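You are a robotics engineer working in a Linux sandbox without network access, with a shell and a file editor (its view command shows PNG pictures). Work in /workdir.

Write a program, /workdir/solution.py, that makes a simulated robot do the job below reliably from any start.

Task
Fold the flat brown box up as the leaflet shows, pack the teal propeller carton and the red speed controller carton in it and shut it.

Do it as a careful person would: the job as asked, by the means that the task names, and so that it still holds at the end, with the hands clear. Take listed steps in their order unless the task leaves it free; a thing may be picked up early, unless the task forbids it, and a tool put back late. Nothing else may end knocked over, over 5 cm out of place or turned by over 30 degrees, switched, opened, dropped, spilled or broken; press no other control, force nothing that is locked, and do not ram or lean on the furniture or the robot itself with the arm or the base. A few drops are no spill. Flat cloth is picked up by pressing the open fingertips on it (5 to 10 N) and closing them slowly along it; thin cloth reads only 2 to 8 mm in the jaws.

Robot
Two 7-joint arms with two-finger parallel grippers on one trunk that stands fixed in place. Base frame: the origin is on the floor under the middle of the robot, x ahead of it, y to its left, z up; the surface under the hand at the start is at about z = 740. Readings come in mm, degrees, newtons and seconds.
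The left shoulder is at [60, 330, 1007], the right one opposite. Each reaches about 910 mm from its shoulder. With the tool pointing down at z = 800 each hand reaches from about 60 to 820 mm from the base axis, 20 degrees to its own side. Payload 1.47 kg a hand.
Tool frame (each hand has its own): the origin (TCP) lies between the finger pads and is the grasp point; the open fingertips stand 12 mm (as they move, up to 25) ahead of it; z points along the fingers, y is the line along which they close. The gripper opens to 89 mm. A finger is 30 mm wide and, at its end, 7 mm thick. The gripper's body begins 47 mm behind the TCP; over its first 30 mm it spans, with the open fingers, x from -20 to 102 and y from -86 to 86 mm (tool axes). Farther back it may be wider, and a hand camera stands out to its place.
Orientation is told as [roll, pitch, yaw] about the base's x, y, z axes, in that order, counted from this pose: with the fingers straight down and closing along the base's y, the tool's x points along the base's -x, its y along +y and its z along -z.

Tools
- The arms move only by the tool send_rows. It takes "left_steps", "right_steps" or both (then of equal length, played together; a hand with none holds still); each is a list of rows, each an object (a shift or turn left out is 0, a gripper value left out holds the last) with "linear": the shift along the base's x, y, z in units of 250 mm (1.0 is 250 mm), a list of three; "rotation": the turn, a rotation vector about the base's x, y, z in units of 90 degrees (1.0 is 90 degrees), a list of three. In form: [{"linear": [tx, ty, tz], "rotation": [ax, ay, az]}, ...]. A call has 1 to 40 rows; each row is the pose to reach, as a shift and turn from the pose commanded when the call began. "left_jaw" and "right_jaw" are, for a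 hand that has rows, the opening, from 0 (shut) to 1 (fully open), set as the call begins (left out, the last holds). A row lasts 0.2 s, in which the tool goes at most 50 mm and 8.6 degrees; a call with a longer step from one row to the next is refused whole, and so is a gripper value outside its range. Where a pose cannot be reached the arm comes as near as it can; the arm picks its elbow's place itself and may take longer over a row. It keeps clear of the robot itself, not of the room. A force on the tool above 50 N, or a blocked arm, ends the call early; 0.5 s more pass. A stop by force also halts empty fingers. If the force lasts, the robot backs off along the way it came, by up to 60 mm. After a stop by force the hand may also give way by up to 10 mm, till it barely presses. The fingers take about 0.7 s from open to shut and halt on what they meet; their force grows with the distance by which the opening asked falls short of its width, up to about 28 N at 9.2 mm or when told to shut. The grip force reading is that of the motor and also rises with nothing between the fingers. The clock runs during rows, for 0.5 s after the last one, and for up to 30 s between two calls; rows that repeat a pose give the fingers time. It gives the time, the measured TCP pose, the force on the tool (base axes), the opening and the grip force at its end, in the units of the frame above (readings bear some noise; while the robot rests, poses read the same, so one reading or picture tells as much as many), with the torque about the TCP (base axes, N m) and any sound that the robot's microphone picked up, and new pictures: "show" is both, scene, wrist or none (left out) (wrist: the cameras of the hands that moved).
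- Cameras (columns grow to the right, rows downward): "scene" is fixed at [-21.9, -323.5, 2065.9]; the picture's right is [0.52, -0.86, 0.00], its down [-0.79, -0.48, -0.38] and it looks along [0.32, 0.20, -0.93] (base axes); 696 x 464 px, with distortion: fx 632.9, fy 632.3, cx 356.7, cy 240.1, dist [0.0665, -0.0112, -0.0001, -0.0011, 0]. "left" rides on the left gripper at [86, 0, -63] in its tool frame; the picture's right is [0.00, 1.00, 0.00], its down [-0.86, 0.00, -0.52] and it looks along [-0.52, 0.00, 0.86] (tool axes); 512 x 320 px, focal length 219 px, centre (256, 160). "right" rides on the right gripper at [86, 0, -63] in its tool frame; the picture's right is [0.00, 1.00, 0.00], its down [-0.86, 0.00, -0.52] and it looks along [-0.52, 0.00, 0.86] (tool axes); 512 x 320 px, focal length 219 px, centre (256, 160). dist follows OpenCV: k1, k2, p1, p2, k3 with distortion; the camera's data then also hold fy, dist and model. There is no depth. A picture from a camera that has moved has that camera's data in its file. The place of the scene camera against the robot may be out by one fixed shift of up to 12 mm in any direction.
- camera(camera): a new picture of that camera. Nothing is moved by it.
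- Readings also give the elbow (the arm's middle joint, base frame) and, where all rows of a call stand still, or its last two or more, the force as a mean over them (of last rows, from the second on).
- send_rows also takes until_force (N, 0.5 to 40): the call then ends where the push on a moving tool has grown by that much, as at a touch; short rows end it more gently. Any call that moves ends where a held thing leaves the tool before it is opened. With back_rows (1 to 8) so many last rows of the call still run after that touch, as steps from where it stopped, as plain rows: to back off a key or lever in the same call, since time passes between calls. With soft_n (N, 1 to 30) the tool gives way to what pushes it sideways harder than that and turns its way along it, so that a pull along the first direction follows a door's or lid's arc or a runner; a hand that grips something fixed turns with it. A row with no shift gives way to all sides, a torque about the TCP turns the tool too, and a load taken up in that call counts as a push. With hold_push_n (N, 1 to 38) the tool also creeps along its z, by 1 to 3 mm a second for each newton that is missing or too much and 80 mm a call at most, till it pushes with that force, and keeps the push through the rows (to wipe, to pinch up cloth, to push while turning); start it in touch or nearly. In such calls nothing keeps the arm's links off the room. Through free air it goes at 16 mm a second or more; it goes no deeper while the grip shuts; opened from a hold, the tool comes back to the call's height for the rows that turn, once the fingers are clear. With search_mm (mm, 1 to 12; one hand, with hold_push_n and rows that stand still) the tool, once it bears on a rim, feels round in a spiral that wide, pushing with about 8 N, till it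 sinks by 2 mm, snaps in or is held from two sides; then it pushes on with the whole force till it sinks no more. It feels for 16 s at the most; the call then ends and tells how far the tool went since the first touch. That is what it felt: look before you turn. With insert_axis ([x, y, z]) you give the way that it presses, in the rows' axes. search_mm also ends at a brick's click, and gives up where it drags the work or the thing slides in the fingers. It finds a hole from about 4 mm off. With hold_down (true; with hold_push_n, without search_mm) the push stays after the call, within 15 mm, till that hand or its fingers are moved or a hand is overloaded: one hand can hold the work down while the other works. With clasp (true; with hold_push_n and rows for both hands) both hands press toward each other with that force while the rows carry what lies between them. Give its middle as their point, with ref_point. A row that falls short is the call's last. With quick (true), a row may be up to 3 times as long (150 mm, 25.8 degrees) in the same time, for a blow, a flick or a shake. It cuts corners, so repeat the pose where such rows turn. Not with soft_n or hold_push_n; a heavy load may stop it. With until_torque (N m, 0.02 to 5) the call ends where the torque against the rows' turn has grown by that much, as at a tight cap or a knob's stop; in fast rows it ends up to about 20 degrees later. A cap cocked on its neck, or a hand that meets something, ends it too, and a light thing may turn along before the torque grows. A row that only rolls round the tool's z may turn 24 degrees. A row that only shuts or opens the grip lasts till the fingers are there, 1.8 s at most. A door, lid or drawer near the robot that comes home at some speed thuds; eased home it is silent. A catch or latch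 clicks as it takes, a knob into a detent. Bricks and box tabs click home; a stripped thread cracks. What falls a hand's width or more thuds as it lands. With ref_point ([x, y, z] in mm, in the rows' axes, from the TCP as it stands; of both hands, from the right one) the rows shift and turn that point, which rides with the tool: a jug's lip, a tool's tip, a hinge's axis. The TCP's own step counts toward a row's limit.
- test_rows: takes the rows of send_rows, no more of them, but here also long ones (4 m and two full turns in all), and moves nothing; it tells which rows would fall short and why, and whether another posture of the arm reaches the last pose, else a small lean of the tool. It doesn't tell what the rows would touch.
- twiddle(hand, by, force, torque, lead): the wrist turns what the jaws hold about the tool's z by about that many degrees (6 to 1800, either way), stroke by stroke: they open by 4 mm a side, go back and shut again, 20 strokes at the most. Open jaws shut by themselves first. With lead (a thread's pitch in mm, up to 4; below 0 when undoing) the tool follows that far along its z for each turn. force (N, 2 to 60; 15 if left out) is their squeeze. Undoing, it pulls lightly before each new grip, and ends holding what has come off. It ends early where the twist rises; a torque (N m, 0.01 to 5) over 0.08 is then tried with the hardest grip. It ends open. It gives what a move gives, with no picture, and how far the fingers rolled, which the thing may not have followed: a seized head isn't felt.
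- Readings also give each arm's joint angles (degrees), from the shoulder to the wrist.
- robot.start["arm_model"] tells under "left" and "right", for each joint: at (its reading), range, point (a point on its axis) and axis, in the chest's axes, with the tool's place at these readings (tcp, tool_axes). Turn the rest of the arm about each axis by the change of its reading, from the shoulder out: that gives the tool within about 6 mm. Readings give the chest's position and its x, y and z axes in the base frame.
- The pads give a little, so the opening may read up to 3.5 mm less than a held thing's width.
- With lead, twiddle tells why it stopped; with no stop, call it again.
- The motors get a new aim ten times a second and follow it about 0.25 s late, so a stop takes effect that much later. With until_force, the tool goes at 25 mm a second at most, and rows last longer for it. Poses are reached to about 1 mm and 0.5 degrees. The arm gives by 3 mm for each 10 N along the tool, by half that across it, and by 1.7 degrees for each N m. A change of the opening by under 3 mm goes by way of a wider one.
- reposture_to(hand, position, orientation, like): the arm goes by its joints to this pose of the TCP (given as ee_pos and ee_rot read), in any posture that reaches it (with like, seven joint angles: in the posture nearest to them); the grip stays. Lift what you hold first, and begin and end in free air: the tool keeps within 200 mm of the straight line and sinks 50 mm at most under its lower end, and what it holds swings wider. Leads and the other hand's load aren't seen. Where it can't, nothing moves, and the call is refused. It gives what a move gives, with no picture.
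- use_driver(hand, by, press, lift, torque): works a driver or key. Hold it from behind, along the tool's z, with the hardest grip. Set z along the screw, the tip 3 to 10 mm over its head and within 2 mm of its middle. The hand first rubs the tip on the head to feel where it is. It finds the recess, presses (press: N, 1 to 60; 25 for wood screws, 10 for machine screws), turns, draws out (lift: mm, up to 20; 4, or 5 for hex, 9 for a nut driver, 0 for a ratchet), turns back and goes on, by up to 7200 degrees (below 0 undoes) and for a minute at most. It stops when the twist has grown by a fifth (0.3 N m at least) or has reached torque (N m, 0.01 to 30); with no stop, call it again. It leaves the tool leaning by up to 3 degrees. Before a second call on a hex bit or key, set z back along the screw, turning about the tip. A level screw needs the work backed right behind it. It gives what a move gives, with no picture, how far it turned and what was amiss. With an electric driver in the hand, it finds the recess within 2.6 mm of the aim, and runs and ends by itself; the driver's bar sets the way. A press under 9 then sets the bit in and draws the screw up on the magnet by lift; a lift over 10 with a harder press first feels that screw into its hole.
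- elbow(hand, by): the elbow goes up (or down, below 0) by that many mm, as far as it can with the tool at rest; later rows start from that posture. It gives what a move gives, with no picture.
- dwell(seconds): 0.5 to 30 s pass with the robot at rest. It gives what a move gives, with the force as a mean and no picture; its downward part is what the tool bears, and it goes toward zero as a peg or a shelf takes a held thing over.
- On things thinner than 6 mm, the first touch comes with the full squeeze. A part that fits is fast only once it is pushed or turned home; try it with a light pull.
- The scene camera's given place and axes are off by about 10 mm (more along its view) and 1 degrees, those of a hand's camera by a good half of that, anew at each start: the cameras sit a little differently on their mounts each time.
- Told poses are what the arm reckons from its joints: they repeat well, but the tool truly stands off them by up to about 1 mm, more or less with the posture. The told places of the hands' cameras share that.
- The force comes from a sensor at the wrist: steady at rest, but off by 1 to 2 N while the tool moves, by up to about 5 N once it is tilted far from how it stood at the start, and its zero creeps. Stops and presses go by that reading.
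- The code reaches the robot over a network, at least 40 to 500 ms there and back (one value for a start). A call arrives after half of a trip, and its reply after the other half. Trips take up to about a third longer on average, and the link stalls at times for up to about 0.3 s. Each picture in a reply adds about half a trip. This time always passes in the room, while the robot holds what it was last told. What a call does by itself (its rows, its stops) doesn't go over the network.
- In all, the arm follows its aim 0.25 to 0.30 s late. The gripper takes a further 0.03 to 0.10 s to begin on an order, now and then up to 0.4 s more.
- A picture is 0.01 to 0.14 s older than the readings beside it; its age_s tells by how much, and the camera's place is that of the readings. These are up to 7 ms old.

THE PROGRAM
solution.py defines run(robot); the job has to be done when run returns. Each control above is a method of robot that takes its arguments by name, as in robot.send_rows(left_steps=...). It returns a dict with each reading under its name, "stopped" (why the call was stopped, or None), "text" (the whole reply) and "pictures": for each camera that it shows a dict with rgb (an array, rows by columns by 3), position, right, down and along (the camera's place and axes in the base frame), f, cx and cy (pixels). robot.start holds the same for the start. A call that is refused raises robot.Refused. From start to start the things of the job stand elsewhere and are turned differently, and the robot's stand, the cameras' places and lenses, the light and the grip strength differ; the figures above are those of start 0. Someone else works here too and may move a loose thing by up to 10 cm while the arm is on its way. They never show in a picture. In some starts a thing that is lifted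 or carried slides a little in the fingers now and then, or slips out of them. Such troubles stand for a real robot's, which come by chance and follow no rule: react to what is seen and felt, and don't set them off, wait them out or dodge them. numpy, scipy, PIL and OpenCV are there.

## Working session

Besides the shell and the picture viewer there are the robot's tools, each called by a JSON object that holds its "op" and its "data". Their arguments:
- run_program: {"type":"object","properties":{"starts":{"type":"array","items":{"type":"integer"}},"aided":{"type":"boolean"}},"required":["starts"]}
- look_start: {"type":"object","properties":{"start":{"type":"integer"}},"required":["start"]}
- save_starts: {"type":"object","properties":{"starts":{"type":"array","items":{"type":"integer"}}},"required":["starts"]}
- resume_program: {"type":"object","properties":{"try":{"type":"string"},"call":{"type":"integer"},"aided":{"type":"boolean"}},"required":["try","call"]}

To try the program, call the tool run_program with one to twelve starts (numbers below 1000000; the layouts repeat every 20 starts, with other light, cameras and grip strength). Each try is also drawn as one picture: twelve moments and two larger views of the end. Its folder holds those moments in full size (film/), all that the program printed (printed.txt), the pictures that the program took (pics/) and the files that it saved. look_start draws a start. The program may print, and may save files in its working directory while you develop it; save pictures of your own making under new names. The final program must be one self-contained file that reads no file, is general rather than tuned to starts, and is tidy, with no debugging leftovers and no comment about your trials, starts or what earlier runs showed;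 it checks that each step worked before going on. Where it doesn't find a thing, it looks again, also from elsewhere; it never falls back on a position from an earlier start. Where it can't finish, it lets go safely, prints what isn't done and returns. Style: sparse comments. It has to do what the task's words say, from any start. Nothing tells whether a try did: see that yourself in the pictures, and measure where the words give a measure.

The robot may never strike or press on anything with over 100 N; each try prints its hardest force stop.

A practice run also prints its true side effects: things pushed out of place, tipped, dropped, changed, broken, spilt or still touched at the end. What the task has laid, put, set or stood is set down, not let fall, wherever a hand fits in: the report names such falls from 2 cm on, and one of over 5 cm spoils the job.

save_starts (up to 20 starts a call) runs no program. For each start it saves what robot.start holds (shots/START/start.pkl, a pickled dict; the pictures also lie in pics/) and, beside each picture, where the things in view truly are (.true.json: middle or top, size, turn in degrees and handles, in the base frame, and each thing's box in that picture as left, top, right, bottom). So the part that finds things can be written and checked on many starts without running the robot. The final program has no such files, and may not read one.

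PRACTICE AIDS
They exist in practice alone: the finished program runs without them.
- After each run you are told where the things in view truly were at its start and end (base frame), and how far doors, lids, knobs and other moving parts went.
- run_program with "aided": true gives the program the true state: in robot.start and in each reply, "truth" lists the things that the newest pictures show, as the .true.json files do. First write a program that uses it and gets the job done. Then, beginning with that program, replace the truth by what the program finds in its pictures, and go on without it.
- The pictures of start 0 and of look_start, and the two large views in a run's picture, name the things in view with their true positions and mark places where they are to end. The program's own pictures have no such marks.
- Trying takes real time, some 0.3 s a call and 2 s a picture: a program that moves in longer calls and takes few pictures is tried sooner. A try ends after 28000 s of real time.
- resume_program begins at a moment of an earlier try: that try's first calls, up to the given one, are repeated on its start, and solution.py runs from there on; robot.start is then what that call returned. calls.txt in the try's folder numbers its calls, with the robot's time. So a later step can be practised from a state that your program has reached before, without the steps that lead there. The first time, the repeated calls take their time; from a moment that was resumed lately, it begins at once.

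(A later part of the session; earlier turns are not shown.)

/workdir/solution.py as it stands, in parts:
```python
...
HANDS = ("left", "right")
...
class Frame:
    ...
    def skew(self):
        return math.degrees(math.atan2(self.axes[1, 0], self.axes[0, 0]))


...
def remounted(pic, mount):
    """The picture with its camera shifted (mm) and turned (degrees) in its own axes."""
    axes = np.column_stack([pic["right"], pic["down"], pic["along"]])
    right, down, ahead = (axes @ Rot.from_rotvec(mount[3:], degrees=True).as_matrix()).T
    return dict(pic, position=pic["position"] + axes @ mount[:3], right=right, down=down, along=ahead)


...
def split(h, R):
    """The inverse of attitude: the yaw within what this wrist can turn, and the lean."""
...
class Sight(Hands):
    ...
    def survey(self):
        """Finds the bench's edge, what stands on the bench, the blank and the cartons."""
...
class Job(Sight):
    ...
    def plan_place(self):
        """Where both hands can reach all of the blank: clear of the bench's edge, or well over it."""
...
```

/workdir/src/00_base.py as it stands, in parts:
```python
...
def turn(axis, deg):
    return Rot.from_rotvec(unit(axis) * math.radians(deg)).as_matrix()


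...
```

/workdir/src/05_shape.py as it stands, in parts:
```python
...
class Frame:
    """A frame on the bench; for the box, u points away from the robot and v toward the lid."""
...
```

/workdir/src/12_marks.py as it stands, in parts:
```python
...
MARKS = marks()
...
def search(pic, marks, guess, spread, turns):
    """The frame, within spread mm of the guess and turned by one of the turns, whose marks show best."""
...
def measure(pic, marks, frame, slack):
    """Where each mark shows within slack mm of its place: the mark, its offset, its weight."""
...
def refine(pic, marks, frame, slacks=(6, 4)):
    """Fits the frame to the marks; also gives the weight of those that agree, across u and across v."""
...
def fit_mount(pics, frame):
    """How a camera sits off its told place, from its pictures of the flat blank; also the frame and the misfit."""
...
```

{"op": "run_program", "data": {"starts": [100,101,102,103,104,105], "aided": false}}

```text
start 100: the program ran to its end; ended at 865 s after 530 calls; force stops 0; side effects: none; picture: runs/080_start100/film.png
truly, at the start (base frame, mm): flat brown box middle [351.0, 137.0, 741.0], turned 180.0 degrees; teal propeller carton middle [636.0, -337.0, 750.0], turned -108.0 degrees; flat brown box inside top [351.0, 136.0, 743.0], turned 180.0 degrees; red speed controller carton middle [369.0, -232.0, 750.0], turned 106.0 degrees; flat brown box left side middle [462.0, 136.0, 741.0], turned to 0.0 degrees (shut 90.0, open 0.0); flat brown box left back ear middle [461.0, 36.0, 741.0], turned to 0.0 degrees (shut 90.0, open 0.0); flat brown box left front ear middle [463.0, 239.0, 741.0], turned to -0.0 degrees (shut 90.0, open 0.0); flat brown box back wall middle [350.0, 36.0, 741.0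], turned to -0.0 degrees (shut 90.0, open 0.0); flat brown box front wall middle [352.0, 239.0, 741.0], turned to -0.0 degrees (shut 90.0, open 0.0); box leaflet middle [673.0, 35.0, 873.0], turned -91.0 degrees; flat brown box wall top middle [352.0, 266.0, 741.0], turned to -0.0 degrees (shut 90.0, open 0.0); flat brown box inner wall middle [352.0, 294.0, 741.0], turned to 0.0 degrees (shut 90.0, open 0.0); flat brown box left lid wing middle [450.0, -64.0, 741.0], turned to 0.0 degrees (shut 90.0, open 0.0); flat brown box right side middle [240.0, 138.0, 741.0], turned to -0.0 degrees (shut 90.0, open 0.0); flat brown box lid middle [349.0, -60.0, 741.0], turned to 0.0 degrees (shut 90.0, open 0.0); flat brown box right back ear middle [239.0, 38.0, 741.0], turned to 0.0 degrees (shut 90.0, open 0.0)
truly, at the end (base frame, mm): flat brown box middle [389.0, 162.0, 741.0], turned 179.0 degrees; flat brown box inside top [388.0, 160.0, 743.0], turned 179.0 degrees; flat brown box back wall middle [387.0, 84.0, 766.0], turned to 87.4 degrees (shut 90.0, open 0.0); flat brown box right back ear middle [328.0, 90.0, 766.0], turned to 90.1 degrees (shut 90.0, open 0.0); flat brown box left back ear middle [447.0, 88.0, 766.0], turned to 90.1 degrees (shut 90.0, open 0.0); flat brown box lid middle [388.0, 155.0, 791.0], turned to 92.0 degrees (shut 90.0, open 0.0); flat brown box right lid wing middle [307.0, 160.0, 772.0], turned to 92.8 degrees (shut 90.0, open 0.0); flat brown box left lid wing middle [469.0, 157.0, 773.0], turned to 93.0 degrees (shut 90.0, open 0.0); flat brown box right side middle [302.0, 163.0, 766.0], turned to 89.1 degrees (shut 90.0, open 0.0); flat brown box left side middle [475.0, 161.0, 766.0], turned to 89.1 degrees (shut 90.0, open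 0.0); flat brown box wall top middle [390.0, 235.0, 791.0], turned to 79.2 degrees (shut 90.0, open 0.0); flat brown box left front ear middle [447.0, 234.0, 766.0], turned to 89.6 degrees (shut 90.0, open 0.0); flat brown box front wall middle [390.0, 239.0, 766.0], turned to 89.5 degrees (shut 90.0, open 0.0); flat brown box inner wall middle [390.0, 232.0, 768.0], turned to 99.8 degrees (shut 90.0, open 0.0); flat brown box lid flap middle [390.0, 227.0, 772.0], turned to 87.6 degrees (shut 90.0, open 0.0); flat brown box right front ear middle [332.0, 236.0, 766.0], turned to 89.6 degrees (shut 90.0, open 0.0)
truly, parts that move: flat brown box left side turns from 90 (shut) to 0 (open) degrees: 0 at the start, 0 to 160.3 on the way, 89.1 at the end; flat brown box left back ear turns from 90 (shut) to 0 (open) degrees: 0 at the start, -75.8 to 172.1 on the way, 90.1 at the end; flat brown box left front ear turns from 90 (shut) to 0 (open) degrees: -0 at the start, -75.9 to 172.1 on the way, 89.6 at the end; flat brown box back wall turns from 90 (shut) to 0 (open) degrees: -0 at the start, -0 to 90.6 on the way, 87.4 at the end; flat brown box front wall turns from 90 (shut) to 0 (open) degrees: -0 at the start, -0.2 to 91.8 on the way, 89.5 at the end; flat brown box wall top turns from 90 (shut) to 0 (open) degrees: -0 at the start, -0 to 81.3 on the way, 79.2 at the end; flat brown box inner wall turns from 90 (shut) to 0 (open) degrees: 0 at the start, 0 to 124 on the way, 99.8 at the end; flat brown box left lid wing turns from 90 (shut) to 0 (open) degrees: 0 at the start, 0 to 172 on the way, 93 at the end
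The box is folded, packed and shut.

start 101: the program ran to its end; ended at 901 s after 528 calls; force stops 1, the hardest at 50 N; side effects: none; picture: runs/080_start101/film.png
truly, at the start (base frame, mm): flat brown box middle [426.0, 166.0, 741.0], turned -159.0 degrees; teal propeller carton middle [442.0, -258.0, 750.0], turned 1.0 degrees; flat brown box inside top [426.0, 165.0, 743.0], turned -159.0 degrees; red speed controller carton middle [346.0, -147.0, 750.0], turned 86.0 degrees; flat brown box front wall middle [390.0, 261.0, 741.0], turned to -0.0 degrees (shut 90.0, open 0.0); flat brown box wall top middle [380.0, 287.0, 741.0], turned to -0.0 degrees (shut 90.0, open 0.0); flat brown box left side middle [530.0, 205.0, 741.0], turned to 0.0 degrees (shut 90.0, open 0.0); flat brown box right side middle [321.0, 127.0, 741.0], turned to 0.0 degrees (shut 90.0, open 0.0); flat brown box back wall middle [461.0, 71.0, 741.0], turned to -0.0 degrees (shut 90.0, open 0.0); flat brown box left front ear middle [494.0, 301.0, 741.0], turned to -0.0 degrees (shut 90.0, open 0.0); flat brown box inner wall middle [371.0, 313.0, 741.0], turned to 0.0 degrees (shut 90.0, open 0.0); flat brown box right front ear middle [286.0, 223.0, 741.0], turned to -0.0 degrees (shut 90.0, open 0.0); flat brown box left back ear middle [565.0, 111.0, 741.0], turned to 0.0 degrees (shut 90.0, open 0.0); flat brown box right back ear middle [357.0, 33.0, 741.0], turned to 0.0 degrees (shut 90.0, open 0.0); flat brown box right lid wing middle [401.0, -57.0, 741.0], turned to 0.0 degrees (shut 90.0, open 0.0); flat brown box lid flap middle [527.0, -104.0, 741.0], turned to 0.0 degrees (shut 90.0, open 0.0)
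truly, at the end (base frame, mm): flat brown box middle [434.0, 223.0, 741.0], turned -180.0 degrees; flat brown box inside top [434.0, 221.0, 743.0], turned -180.0 degrees; flat brown box back wall middle [434.0, 145.0, 766.0], turned to 87.5 degrees (shut 90.0, open 0.0); flat brown box left back ear middle [494.0, 150.0, 766.0], turned to 90.6 degrees (shut 90.0, open 0.0); flat brown box right back ear middle [375.0, 150.0, 766.0], turned to 90.6 degrees (shut 90.0, open 0.0); flat brown box lid middle [434.0, 216.0, 791.0], turned to 91.9 degrees (shut 90.0, open 0.0); flat brown box wall top middle [434.0, 297.0, 791.0], turned to 78.3 degrees (shut 90.0, open 0.0); flat brown box front wall middle [434.0, 300.0, 766.0], turned to 89.5 degrees (shut 90.0, open 0.0); flat brown box lid flap middle [434.0, 288.0, 772.0], turned to 87.7 degrees (shut 90.0, open 0.0); flat brown box inner wall middle [434.0, 293.0, 768.0], turned to 100.7 degrees (shut 90.0, open 0.0); flat brown box left lid wing middle [515.0, 219.0, 773.0], turned to 93.1 degrees (shut 90.0, open 0.0); flat brown box right lid wing middle [354.0, 219.0, 773.0], turned to 93.4 degrees (shut 90.0, open 0.0); flat brown box left front ear middle [492.0, 296.0, 766.0], turned to 89.6 degrees (shut 90.0, open 0.0); flat brown box right front ear middle [377.0, 296.0, 766.0], turned to 89.6 degrees (shut 90.0, open 0.0); flat brown box left side middle [521.0, 223.0, 766.0], turned to 89.1 degrees (shut 90.0, open 0.0); flat brown box right side middle [348.0, 223.0, 766.0], turned to 89.1 degrees (shut 90.0, open 0.0)
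truly, parts that move: flat brown box front wall turns from 90 (shut) to 0 (open) degrees: -0 at the start, -0.2 to 92 on the way, 89.5 at the end; flat brown box wall top turns from 90 (shut) to 0 (open) degrees: -0 at the start, -0 to 81 on the way, 78.3 at the end; flat brown box left side turns from 90 (shut) to 0 (open) degrees: 0 at the start, 0 to 160.1 on the way, 89.1 at the end; flat brown box right side turns from 90 (shut) to 0 (open) degrees: 0 at the start, 0 to 160.7 on the way, 89.1 at the end; flat brown box back wall turns from 90 (shut) to 0 (open) degrees: -0 at the start, -0 to 90.7 on the way, 87.5 at the end; flat brown box left front ear turns from 90 (shut) to 0 (open) degrees: -0 at the start, -75 to 172.1 on the way, 89.6 at the end; flat brown box inner wall turns from 90 (shut) to 0 (open) degrees: 0 at the start, 0 to 122.6 on the way, 100.7 at the end; flat brown box right front ear turns from 90 (shut) to 0 (open) degrees: -0 at the start, -77.2 to 172.1 on the way, 89.6 at the end
The box is folded, packed and shut.

start 102: the program ran to its end; ended at 810 s after 458 calls; force stops 0; side effects: none; picture: runs/080_start102/film.png
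truly, at the start (base frame, mm): flat brown box middle [415.0, 276.0, 741.0], turned 169.0 degrees; teal propeller carton middle [351.0, -166.0, 750.0], turned -170.0 degrees; flat brown box inside top [415.0, 275.0, 743.0], turned 169.0 degrees; red speed controller carton middle [511.0, -147.0, 750.0], turned 169.0 degrees; flat brown box left lid wing middle [475.0, 60.0, 741.0], turned to 0.0 degrees (shut 90.0, open 0.0); flat brown box lid flap middle [358.0, -7.0, 741.0], turned to 0.0 degrees (shut 90.0, open 0.0); flat brown box lid middle [376.0, 83.0, 741.0], turned to 0.0 degrees (shut 90.0, open 0.0); flat brown box right side middle [306.0, 298.0, 741.0], turned to 0.0 degrees (shut 90.0, open 0.0); flat brown box left back ear middle [504.0, 156.0, 741.0], turned to 0.0 degrees (shut 90.0, open 0.0); flat brown box back wall middle [395.0, 177.0, 741.0], turned to -0.0 degrees (shut 90.0, open 0.0); flat brown box right back ear middle [287.0, 199.0, 741.0], turned to 0.0 degrees (shut 90.0, open 0.0); flat brown box front wall middle [435.0, 375.0, 741.0], turned to -0.0 degrees (shut 90.0, open 0.0); flat brown box right front ear middle [327.0, 399.0, 741.0], turned to -0.0 degrees (shut 90.0, open 0.0); flat brown box wall top middle [441.0, 403.0, 741.0], turned to -0.0 degrees (shut 90.0, open 0.0); flat brown box right lid wing middle [277.0, 100.0, 741.0], turned to 0.0 degrees (shut 90.0, open 0.0); flat brown box left side middle [524.0, 254.0, 741.0], turned to 0.0 degrees (shut 90.0, open 0.0)
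truly, at the end (base frame, mm): flat brown box middle [412.0, 236.0, 741.0], turned -180.0 degrees; flat brown box inside top [412.0, 234.0, 743.0], turned -180.0 degrees; flat brown box back wall middle [413.0, 159.0, 766.0], turned to 87.6 degrees (shut 90.0, open 0.0); flat brown box right back ear middle [353.0, 163.0, 766.0], turned to 91.4 degrees (shut 90.0, open 0.0); flat brown box left back ear middle [472.0, 164.0, 766.0], turned to 91.3 degrees (shut 90.0, open 0.0); flat brown box wall top middle [412.0, 310.0, 791.0], turned to 77.5 degrees (shut 90.0, open 0.0); flat brown box lid middle [412.0, 229.0, 791.0], turned to 91.8 degrees (shut 90.0, open 0.0); flat brown box front wall middle [412.0, 313.0, 766.0], turned to 89.6 degrees (shut 90.0, open 0.0); flat brown box lid flap middle [412.0, 301.0, 772.0], turned to 87.8 degrees (shut 90.0, open 0.0); flat brown box left front ear middle [470.0, 310.0, 766.0], turned to 89.6 degrees (shut 90.0, open 0.0); flat brown box inner wall middle [412.0, 306.0, 768.0], turned to 101.5 degrees (shut 90.0, open 0.0); flat brown box right lid wing middle [332.0, 232.0, 773.0], turned to 93.8 degrees (shut 90.0, open 0.0); flat brown box left lid wing middle [493.0, 233.0, 773.0], turned to 93.4 degrees (shut 90.0, open 0.0); flat brown box right front ear middle [354.0, 309.0, 766.0], turned to 89.6 degrees (shut 90.0, open 0.0); flat brown box right side middle [325.0, 236.0, 766.0], turned to 89.1 degrees (shut 90.0, open 0.0); flat brown box left side middle [499.0, 236.0, 766.0], turned to 89.1 degrees (shut 90.0, open 0.0)
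truly, parts that move: flat brown box left lid wing turns from 90 (shut) to 0 (open) degrees: 0 at the start, 0 to 172 on the way, 93.4 at the end; flat brown box lid flap turns from 90 (shut) to 0 (open) degrees: 0 at the start, -1.1 to 133.3 on the way, 87.8 at the end; flat brown box lid turns from 90 (shut) to 0 (open) degrees: 0 at the start, -1 to 91.8 on the way, 91.8 at the end; flat brown box right side turns from 90 (shut) to 0 (open) degrees: 0 at the start, 0 to 160.4 on the way, 89.1 at the end; flat brown box left back ear turns from 90 (shut) to 0 (open) degrees: 0 at the start, -75.5 to 172.1 on the way, 91.3 at the end; flat brown box back wall turns from 90 (shut) to 0 (open) degrees: -0 at the start, -0 to 90.7 on the way, 87.6 at the end; flat brown box right back ear turns from 90 (shut) to 0 (open) degrees: 0 at the start, -76 to 172.1 on the way, 91.4 at the end; flat brown box front wall turns from 90 (shut) to 0 (open) degrees: -0 at the start, -0.2 to 91.8 on the way, 89.6 at the end
The box is folded, packed and shut.

start 103: the program ran to its end; ended at 852 s after 518 calls; force stops 1, the hardest at 50 N; side effects: none; picture: runs/080_start103/film.png
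truly, at the start (base frame, mm): flat brown box middle [540.0, 258.0, 741.0], turned 156.0 degrees; teal propeller carton middle [591.0, -155.0, 750.0], turned 140.0 degrees; flat brown box inside top [540.0, 256.0, 743.0], turned 156.0 degrees; red speed controller carton middle [476.0, -171.0, 750.0], turned 8.0 degrees; flat brown box right back ear middle [398.0, 211.0, 741.0], turned to 0.0 degrees (shut 90.0, open 0.0); flat brown box lid flap middle [423.0, -6.0, 741.0], turned to 0.0 degrees (shut 90.0, open 0.0); flat brown box back wall middle [499.0, 165.0, 741.0], turned to -0.0 degrees (shut 90.0, open 0.0); flat brown box right lid wing middle [367.0, 116.0, 741.0], turned to 0.0 degrees (shut 90.0, open 0.0); flat brown box lid middle [460.0, 77.0, 741.0], turned to 0.0 degrees (shut 90.0, open 0.0); flat brown box right side middle [439.0, 303.0, 741.0], turned to 0.0 degrees (shut 90.0, open 0.0); flat brown box left lid wing middle [551.0, 34.0, 741.0], turned to 0.0 degrees (shut 90.0, open 0.0); flat brown box left back ear middle [601.0, 120.0, 741.0], turned to 0.0 degrees (shut 90.0, open 0.0); flat brown box right front ear middle [481.0, 396.0, 741.0], turned to -0.0 degrees (shut 90.0, open 0.0); flat brown box left side middle [642.0, 212.0, 741.0], turned to 0.0 degrees (shut 90.0, open 0.0); flat brown box front wall middle [582.0, 350.0, 741.0], turned to -0.0 degrees (shut 90.0, open 0.0); flat brown box wall top middle [593.0, 376.0, 741.0], turned to -0.0 degrees (shut 90.0, open 0.0)
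truly, at the end (base frame, mm): flat brown box middle [468.0, 192.0, 741.0], turned -180.0 degrees; flat brown box inside top [468.0, 190.0, 743.0], turned -180.0 degrees; flat brown box back wall middle [468.0, 114.0, 766.0], turned to 87.5 degrees (shut 90.0, open 0.0); flat brown box right back ear middle [409.0, 118.0, 766.0], turned to 90.4 degrees (shut 90.0, open 0.0); flat brown box left back ear middle [527.0, 119.0, 766.0], turned to 90.4 degrees (shut 90.0, open 0.0); flat brown box lid middle [468.0, 185.0, 791.0], turned to 91.9 degrees (shut 90.0, open 0.0); flat brown box right lid wing middle [387.0, 188.0, 773.0], turned to 93.5 degrees (shut 90.0, open 0.0); flat brown box wall top middle [467.0, 265.0, 791.0], turned to 78.3 degrees (shut 90.0, open 0.0); flat brown box left lid wing middle [549.0, 188.0, 773.0], turned to 92.6 degrees (shut 90.0, open 0.0); flat brown box right side middle [381.0, 191.0, 766.0], turned to 89.1 degrees (shut 90.0, open 0.0); flat brown box left side middle [555.0, 192.0, 766.0], turned to 89.1 degrees (shut 90.0, open 0.0); flat brown box front wall middle [467.0, 269.0, 766.0], turned to 89.5 degrees (shut 90.0, open 0.0); flat brown box right front ear middle [410.0, 265.0, 766.0], turned to 89.6 degrees (shut 90.0, open 0.0); flat brown box inner wall middle [467.0, 261.0, 768.0], turned to 100.6 degrees (shut 90.0, open 0.0); flat brown box lid flap middle [467.0, 257.0, 772.0], turned to 87.7 degrees (shut 90.0, open 0.0); flat brown box left front ear middle [525.0, 265.0, 766.0], turned to 89.6 degrees (shut 90.0, open 0.0)
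truly, parts that move: flat brown box right back ear turns from 90 (shut) to 0 (open) degrees: 0 at the start, -75.5 to 172.1 on the way, 90.4 at the end; flat brown box lid flap turns from 90 (shut) to 0 (open) degrees: 0 at the start, -0.3 to 133.8 on the way, 87.7 at the end; flat brown box back wall turns from 90 (shut) to 0 (open) degrees: -0 at the start, -0 to 90.6 on the way, 87.5 at the end; flat brown box right lid wing turns from 90 (shut) to 0 (open) degrees: 0 at the start, -0.2 to 172 on the way, 93.5 at the end; flat brown box lid turns from 90 (shut) to 0 (open) degrees: 0 at the start, -0.6 to 91.9 on the way, 91.9 at the end; flat brown box right side turns from 90 (shut) to 0 (open) degrees: 0 at the start, -0.6 to 160.2 on the way, 89.1 at the end; flat brown box left lid wing turns from 90 (shut) to 0 (open) degrees: 0 at the start, 0 to 172 on the way, 92.6 at the end; flat brown box left back ear turns from 90 (shut) to 0 (open) degrees: 0 at the start, -74.7 to 172.1 on the way, 90.4 at the end
The box is folded, packed and shut.

start 104: the program ran to its end; ended at 671 s after 420 calls; force stops 0; side effects: none; picture: runs/080_start104/film.png
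truly, at the start (base frame, mm): flat brown box middle [411.0, 163.0, 741.0], turned 7.0 degrees; teal propeller carton middle [511.0, -212.0, 750.0], turned -48.0 degrees; flat brown box inside top [411.0, 165.0, 743.0], turned 7.0 degrees; red speed controller carton middle [391.0, -289.0, 750.0], turned 107.0 degrees; flat brown box back wall middle [400.0, 264.0, 741.0], turned to -0.0 degrees (shut 90.0, open 0.0); flat brown box inner wall middle [429.0, 8.0, 741.0], turned to -0.0 degrees (shut 90.0, open 0.0); flat brown box right side middle [522.0, 176.0, 741.0], turned to 0.0 degrees (shut 90.0, open 0.0); flat brown box front wall middle [423.0, 63.0, 741.0], turned to -0.0 degrees (shut 90.0, open 0.0); flat brown box right back ear middle [510.0, 276.0, 741.0], turned to 0.0 degrees (shut 90.0, open 0.0); flat brown box left side middle [301.0, 150.0, 741.0], turned to 0.0 degrees (shut 90.0, open 0.0); flat brown box wall top middle [426.0, 35.0, 741.0], turned to -0.0 degrees (shut 90.0, open 0.0); flat brown box right front ear middle [533.0, 74.0, 741.0], turned to -0.0 degrees (shut 90.0, open 0.0); flat brown box left back ear middle [289.0, 251.0, 741.0], turned to 0.0 degrees (shut 90.0, open 0.0); flat brown box left front ear middle [313.0, 49.0, 741.0], turned to -0.0 degrees (shut 90.0, open 0.0); flat brown box lid middle [389.0, 359.0, 741.0], turned to 0.0 degrees (shut 90.0, open 0.0); flat brown box right lid wing middle [488.0, 374.0, 741.0], turned to 0.0 degrees (shut 90.0, open 0.0)
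truly, at the end (base frame, mm): flat brown box middle [441.0, 93.0, 741.0], turned -1.0 degrees; teal propeller carton middle [511.0, -212.0, 750.0], turned -48.0 degrees; flat brown box inside top [441.0, 95.0, 743.0], turned -1.0 degrees; flat brown box lid middle [445.0, 289.0, 760.0], turned to -0.3 degrees (shut 90.0, open 0.0); flat brown box right lid wing middle [526.0, 288.0, 779.0], turned to 92.9 degrees (shut 90.0, open 0.0); flat brown box left lid wing middle [364.0, 291.0, 779.0], turned to 93.6 degrees (shut 90.0, open 0.0); flat brown box right back ear middle [502.0, 164.0, 767.0], turned to 93.6 degrees (shut 90.0, open 0.0); flat brown box back wall middle [443.0, 194.0, 745.0], turned to 9.2 degrees (shut 90.0, open 0.0); flat brown box left back ear middle [383.0, 166.0, 767.0], turned to 93.5 degrees (shut 90.0, open 0.0); flat brown box lid flap middle [446.0, 375.0, 784.0], turned to 30.8 degrees (shut 90.0, open 0.0); flat brown box right side middle [528.0, 92.0, 766.0], turned to 88.7 degrees (shut 90.0, open 0.0); flat brown box left side middle [354.0, 95.0, 766.0], turned to 88.7 degrees (shut 90.0, open 0.0); flat brown box wall top middle [440.0, 20.0, 791.0], turned to 80.5 degrees (shut 90.0, open 0.0); flat brown box inner wall middle [440.0, 24.0, 767.0], turned to 98.5 degrees (shut 90.0, open 0.0); flat brown box front wall middle [440.0, 16.0, 766.0], turned to 89.5 degrees (shut 90.0, open 0.0); box leaflet middle [758.0, -14.0, 873.0], turned -74.0 degrees
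truly, parts that move: flat brown box back wall turns from 90 (shut) to 0 (open) degrees: -0 at the start, -0 to 86.2 on the way, 9.2 at the end; flat brown box inner wall turns from 90 (shut) to 0 (open) degrees: -0 at the start, -0 to 125.6 on the way, 98.5 at the end; flat brown box right side turns from 90 (shut) to 0 (open) degrees: 0 at the start, 0 to 160.3 on the way, 88.7 at the end; flat brown box front wall turns from 90 (shut) to 0 (open) degrees: -0 at the start, -0.2 to 91.2 on the way, 89.5 at the end; flat brown box right back ear turns from 90 (shut) to 0 (open) degrees: 0 at the start, -75.7 to 172 on the way, 93.6 at the end; flat brown box left side turns from 90 (shut) to 0 (open) degrees: 0 at the start, -0.1 to 160.6 on the way, 88.7 at the end; flat brown box wall top turns from 90 (shut) to 0 (open) degrees: -0 at the start, -0 to 81.2 on the way, 80.5 at the end; flat brown box right front ear turns from 90 (shut) to 0 (open) degrees: -0 at the start, -75.7 to 172.1 on the way, 89.6 at the end
Stopped: the box is not to be seen. Not done: fold the lid's wings and flap, pack the cartons, shut the lid.

start 105: the program ran to its end; ended at 42 s after 29 calls; force stops 0; side effects: none; picture: runs/080_start105/film.png
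truly, at the start (base frame, mm): flat brown box middle [624.0, 290.0, 741.0], turned -179.0 degrees; teal propeller carton middle [616.0, -267.0, 750.0], turned -167.0 degrees; flat brown box inside top [624.0, 289.0, 743.0], turned -179.0 degrees; red speed controller carton middle [628.0, -143.0, 750.0], turned -115.0 degrees; flat brown box right side middle [513.0, 288.0, 741.0], turned to 0.0 degrees (shut 90.0, open 0.0); flat brown box right back ear middle [515.0, 187.0, 741.0], turned to 0.0 degrees (shut 90.0, open 0.0); flat brown box right front ear middle [511.0, 390.0, 741.0], turned to -0.0 degrees (shut 90.0, open 0.0); flat brown box right lid wing middle [528.0, 88.0, 741.0], turned to 0.0 degrees (shut 90.0, open 0.0); flat brown box back wall middle [626.0, 189.0, 741.0], turned to -0.0 degrees (shut 90.0, open 0.0); flat brown box lid flap middle [630.0, 2.0, 741.0], turned to 0.0 degrees (shut 90.0, open 0.0); flat brown box front wall middle [622.0, 392.0, 741.0], turned to -0.0 degrees (shut 90.0, open 0.0); flat brown box lid middle [628.0, 93.0, 741.0], turned to 0.0 degrees (shut 90.0, open 0.0); flat brown box wall top middle [621.0, 419.0, 741.0], turned to -0.0 degrees (shut 90.0, open 0.0); flat brown box inner wall middle [620.0, 447.0, 741.0], turned to 0.0 degrees (shut 90.0, open 0.0)
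truly, at the end (base frame, mm): flat brown box middle [624.0, 290.0, 741.0], turned -179.0 degrees; teal propeller carton middle [616.0, -267.0, 750.0], turned -167.0 degrees; flat brown box inside top [624.0, 289.0, 743.0], turned -179.0 degrees; red speed controller carton middle [628.0, -143.0, 750.0], turned -115.0 degrees; flat brown box lid flap middle [630.0, 2.0, 741.0], turned to 0.0 degrees (shut 90.0, open 0.0); flat brown box back wall middle [626.0, 189.0, 741.0], turned to -0.0 degrees (shut 90.0, open 0.0); flat brown box right back ear middle [515.0, 187.0, 741.0], turned to 0.0 degrees (shut 90.0, open 0.0); flat brown box lid middle [628.0, 93.0, 741.0], turned to 0.0 degrees (shut 90.0, open 0.0); flat brown box left back ear middle [737.0, 192.0, 741.0], turned to 0.0 degrees (shut 90.0, open 0.0); flat brown box right side middle [513.0, 288.0, 741.0], turned to 0.0 degrees (shut 90.0, open 0.0); flat brown box right lid wing middle [528.0, 88.0, 741.0], turned to 0.0 degrees (shut 90.0, open 0.0); flat brown box left side middle [735.0, 293.0, 741.0], turned to 0.0 degrees (shut 90.0, open 0.0); flat brown box left lid wing middle [729.0, 92.0, 741.0], turned to 0.0 degrees (shut 90.0, open 0.0); flat brown box front wall middle [622.0, 392.0, 741.0], turned to -0.0 degrees (shut 90.0, open 0.0); flat brown box wall top middle [621.0, 419.0, 741.0], turned to -0.0 degrees (shut 90.0, open 0.0); flat brown box left front ear middle [733.0, 395.0, 741.0], turned to -0.0 degrees (shut 90.0, open 0.0)
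truly, parts that move: flat brown box right side turns from 90 (shut) to 0 (open) degrees: 0 at the start, 0 to 0 on the way, 0 at the end; flat brown box right back ear turns from 90 (shut) to 0 (open) degrees: 0 at the start, 0 to 0 on the way, 0 at the end; flat brown box right front ear turns from 90 (shut) to 0 (open) degrees: -0 at the start, -0 to -0 on the way, -0 at the end; flat brown box right lid wing turns from 90 (shut) to 0 (open) degrees: 0 at the start, 0 to 0 on the way, 0 at the end; flat brown box back wall turns from 90 (shut) to 0 (open) degrees: -0 at the start, -0 to -0 on the way, -0 at the end; flat brown box lid flap turns from 90 (shut) to 0 (open) degrees: 0 at the start, 0 to 0 on the way, 0 at the end; flat brown box front wall turns from 90 (shut) to 0 (open) degrees: -0 at the start, -0 to -0 on the way, -0 at the end; flat brown box lid turns from 90 (shut) to 0 (open) degrees: 0 at the start, 0 to 0 on the way, 0 at the end
Stopped: there is no room for the box. Not done: make room, raise the sides, turn the ears in, raise and lock the front wall, raise the back wall, fold the lid's wings and flap, pack the cartons, shut the lid.
```

```bash
cd /workdir && for d in $(ls -d runs/* | tail -6); do echo "$d: $(cat $d/printed.txt)"; done
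```

```text
runs/080_start100: The box is folded, packed and shut.
runs/080_start101: The box is folded, packed and shut.
runs/080_start102: The box is folded, packed and shut.
runs/080_start103: The box is folded, packed and shut.
runs/080_start104: Stopped: the box is not to be seen. Not done: fold the lid's wings and flap, pack the cartons, shut the lid.
runs/080_start105: Stopped: there is no room for the box. Not done: make room, raise the sides, turn the ears in, raise and lock the front wall, raise the back wall, fold the lid's wings and flap, pack the cartons, shut the lid.
```

```bash
cd /workdir && ls runs/080_start104/pics | tail -14 | tr '\n' ' '; ls runs/080_start105/pics | tr '\n' ' '; cat $(ls runs/080_start105/pics/*.json | tail -1) | head -c 600; python3 - <<'EOF'
import glob,numpy as np
from PIL import Image
a=[np.array(Image.open(f).convert('RGB')) for f in sorted(glob.glob('/workdir/runs/080_start104/pics/*.png')) if 'scene' not in f][-6:]
b=[np.array(Image.open(f).convert('RGB')) for f in sorted(glob.glob('/workdir/runs/080_start105/pics/*.png')) if 'scene' not in f and '/000' not in f][:6]
b+=[np.zeros_like(b[0])]*(6-len(b))
Image.fromarray(np.vstack([np.hstack(a[:3]),np.hstack(a[3:]),np.hstack(b[1:4])])).save('/workdir/tmp/v.png')
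EOF
```

```text
439_left.json 439_left.png 442_left.json 442_left.png 450_left.json 450_left.png 454_left.json 454_left.png 457_left.json 457_left.png 460_left.json 460_left.png 463_left.json 463_left.png 000_left.json 000_left.png 000_right.json 000_right.png 000_scene.json 000_scene.png 006_left.json 006_left.png 012_right.json 012_right.png 019_right.json 019_right.png 023_left.json 023_left.png 030_right.json 030_right.png {"position": [625.2, -144.8, 989.9], "right": [0.001, -1.0, -0.0015], "down": [-0.98, -0.0012, 0.1986], "along": [-0.1986, 0.0013, -0.98], "f": 218.6, "cx": 256.0, "cy": 160.0, "age_s": 0.019}
```

View /workdir/tmp/v.png

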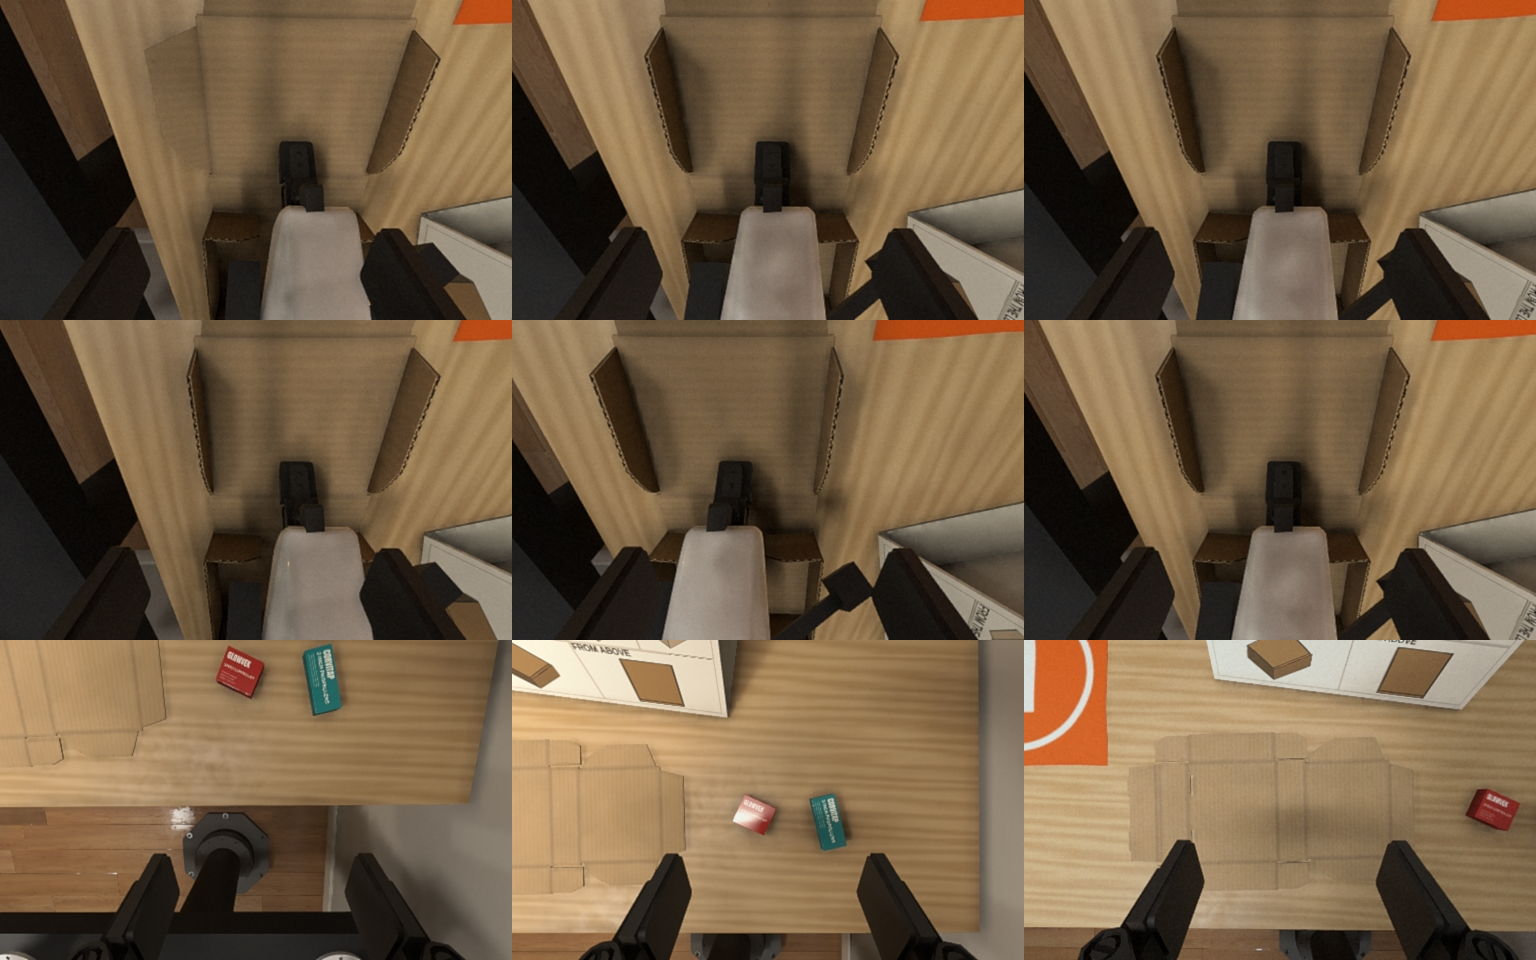

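```bash
cd /workdir && cat > tmp/replay.py <<'EOF'
import sys,glob,json; sys.path.insert(0,'/workdir')
from solution import *
from PIL import Image
def load(run):
    out=[]
    for f in sorted(glob.glob(f'/workdir/runs/{run}/pics/*.json')):
        if '/000_' in f or 'scene' in f: continue
        p={k:np.array(v) if isinstance(v,list) else v for k,v in json.load(open(f)).items()}
        p['rgb']=np.array(Image.open(f[:-4]+'png').convert('RGB')); p['name']=f.split('/')[-1][:-5]; out.append(p)
    return out
def mock(P):
    j=Job.__new__(Job); j.table=740.; j.cartons={}; j.mount={h:np.zeros(6) for h in HANDS}; j.stage='flat'; it=iter(P)
    class A:
        def reposture(*a): pass
    j.arms=A(); j.fly=lambda *a,**k: None; j.park=lambda h: None; j.picture=lambda h: remounted(next(it),j.mount[h]); return j
EOF
cat > tmp/t16.py <<'EOF'
from replay import *
j=mock(load('080_start105')); j.survey(); print(j.edge,j.box.origin,j.box.skew(),[(r,p.min(0),p.max(0)) for p,r in j.clutter],{n:(c.frame.origin.round(),c.size) for n,c in j.cartons.items()}); print(j.plan_place().origin)
P=load('080_start104'); print([(i,p['name']) for i,p in enumerate(P)][:24])
EOF
cd tmp && python3 t16.py
```

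```text
419.3971276581107 [627.14266664 289.16710786 740.        ] 1.1935513646179166 [(58, array([ 804.39716, -100.     ], dtype=float32), array([929.39716, 330.     ], dtype=float32))] {'teal': (array([ 613., -271.,  740.]), (90.0, 40.0, 20.0)), 'red': (array([ 625., -146.,  740.]), (58.0, 50.0, 20.0))}
[511.39712766 147.17823138 740.        ]
[(0, '006_left'), (1, '012_right'), (2, '018_right'), (3, '021_left'), (4, '025_left'), (5, '037_left'), (6, '048_left'), (7, '059_left'), (8, '070_left'), (9, '081_left'), (10, '094_left'), (11, '105_left'), (12, '115_right'), (13, '120_right'), (14, '123_right'), (15, '128_right'), (16, '137_left'), (17, '142_left'), (18, '145_left'), (19, '150_left'), (20, '153_left'), (21, '169_left'), (22, '184_left'), (23, '212_left')]
```

```bash
cd /workdir && cat > tmp/t17.py <<'EOF'
from replay import *
P=load('080_start104'); f=Frame((441,93,740),turn(Z,-1)@Y)
m,fr,mis=fit_mount(P[16:20],Frame((432,100,740),Y)); print(m.round(1),fr.origin,mis)
for p,stage in zip(P[-10:],['open','lid','lid','one wing','one wing']+['wings']*5):
    p=remounted(p,m); sc,g=search(p,MARKS[stage],f,16,np.arange(-4.5,5,1.5)); g,sup=refine(p,MARKS[stage],g)
    print(p['name'],stage,round(sc,1),g.origin.round(1),round(g.skew(),1),sup.round(1),[(k[0][0],int(k[2][0]),int(k[2][1]),round(float(o),1),round(float(w),1)) for k,o,w in measure(p,MARKS[stage],g,4) if k[1]==1] if stage=='wings' else '')
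EOF
cd tmp && python3 t17.py | cut -c1-330; cd ..; for s in ' lid ' 'one wing' ' wings ' ' open ' ' packed ' ' shut ' 'front up' ' tray ' ' ears '; do echo -n "$s: "; cat runs/06[056]*/log.txt runs/07[24]*/log.txt runs/05[5-9]*/log.txt 2>/dev/null | grep "^   see.*$s" | grep -v 'teal\|red' | python3 -c "
import sys,re,numpy as np
a=np.array([[float(x) for x in re.findall(r'\[([^\]]*)\]',l)[1].split()] for l in sys.stdin]); print(len(a),'u',np.percentile(a[:,0],[0,5,50]).round(1),'v',np.percentile(a[:,1],[0,5,50]).round(1),'sum',np.percentile(a.sum(1),[0,5,50]).round(1))"; done
```

```text
[ 0.2 -1.4 20.3  0.1  0.2 -0.3] [438.27930394  92.65715629 740.        ] 0.33728170931365997
412_left open 3.5 [444.8 107.1 740. ] 2.2 [2.2 1. ] 
415_left lid 14.7 [440.4  93.1 740. ] -1.0 [7.7 2.1] 
436_left lid 13.8 [440.7  94.8 740. ] -1.1 [7.3 2. ] 
439_left one wing 11.8 [438.8  94.  740. ] -1.8 [4.7 1.2] 
442_left one wing 13.2 [440.3  93.5 740. ] -1.3 [4.4 3. ] 
450_left wings 10.2 [441.1  92.9 740. ] -1.5 [4.7 0.5] [('c', 64, 126, -0.0, 0.6)]
454_left wings 9.8 [440.6  92.6 740. ] -1.6 [4.6 0.7] [('c', 64, 126, -0.0, 0.7)]
457_left wings 11.0 [440.9  93.4 740. ] -1.7 [4.2 2. ] [('c', -64, 126, 0.8, 0.1), ('c', -32, 126, -0.1, 0.8), ('c', 64, 126, -0.0, 1.0)]
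460_left wings 9.0 [440.7  92.  740. ] -1.5 [3.9 0.1] [('c', 64, 126, -0.2, 0.1)]
463_left wings 10.2 [441.1  92.6 740. ] -1.4 [4.8 0.2] [('c', 64, 126, -0.4, 0.2)]
 lid : 66 u [6.7 6.7 7.9] v [4.2 4.2 4.8] sum [10.9 11.3 12.7]
one wing: 39 u [4.3 4.3 5.2] v [4.3 4.4 4.8] sum [ 8.8  8.9 10.2]
 wings : 30 u [3.4 3.7 4.5] v [3.6 4.  4.6] sum [7.8 8.1 9.1]
 open : 175 u [0.  3.2 5.5] v [0.  4.2 8.3] sum [ 2.5  6.5 13.5]
 packed : 49 u [1.6 2.2 5.5] v [3.2 4.2 6.3] sum [ 5.4  5.9 11.8]
 shut : 27 u [2.7 3.1 5.2] v [5.1 5.4 7.2] sum [ 7.8 10.1 12.4]
front up: 5 u [11.  11.  12.2] v [9.  9.  9.4] sum [20.6 20.6 21.2]
 tray : 99 u [10.5 12.3 13.6] v [ 7.5  8.5 10.1] sum [19.9 21.2 23.8]
 ears : 140 u [6.2 7.3 9.4] v [0.  2.1 4.7] sum [ 8.4 10.4 14.2]
```

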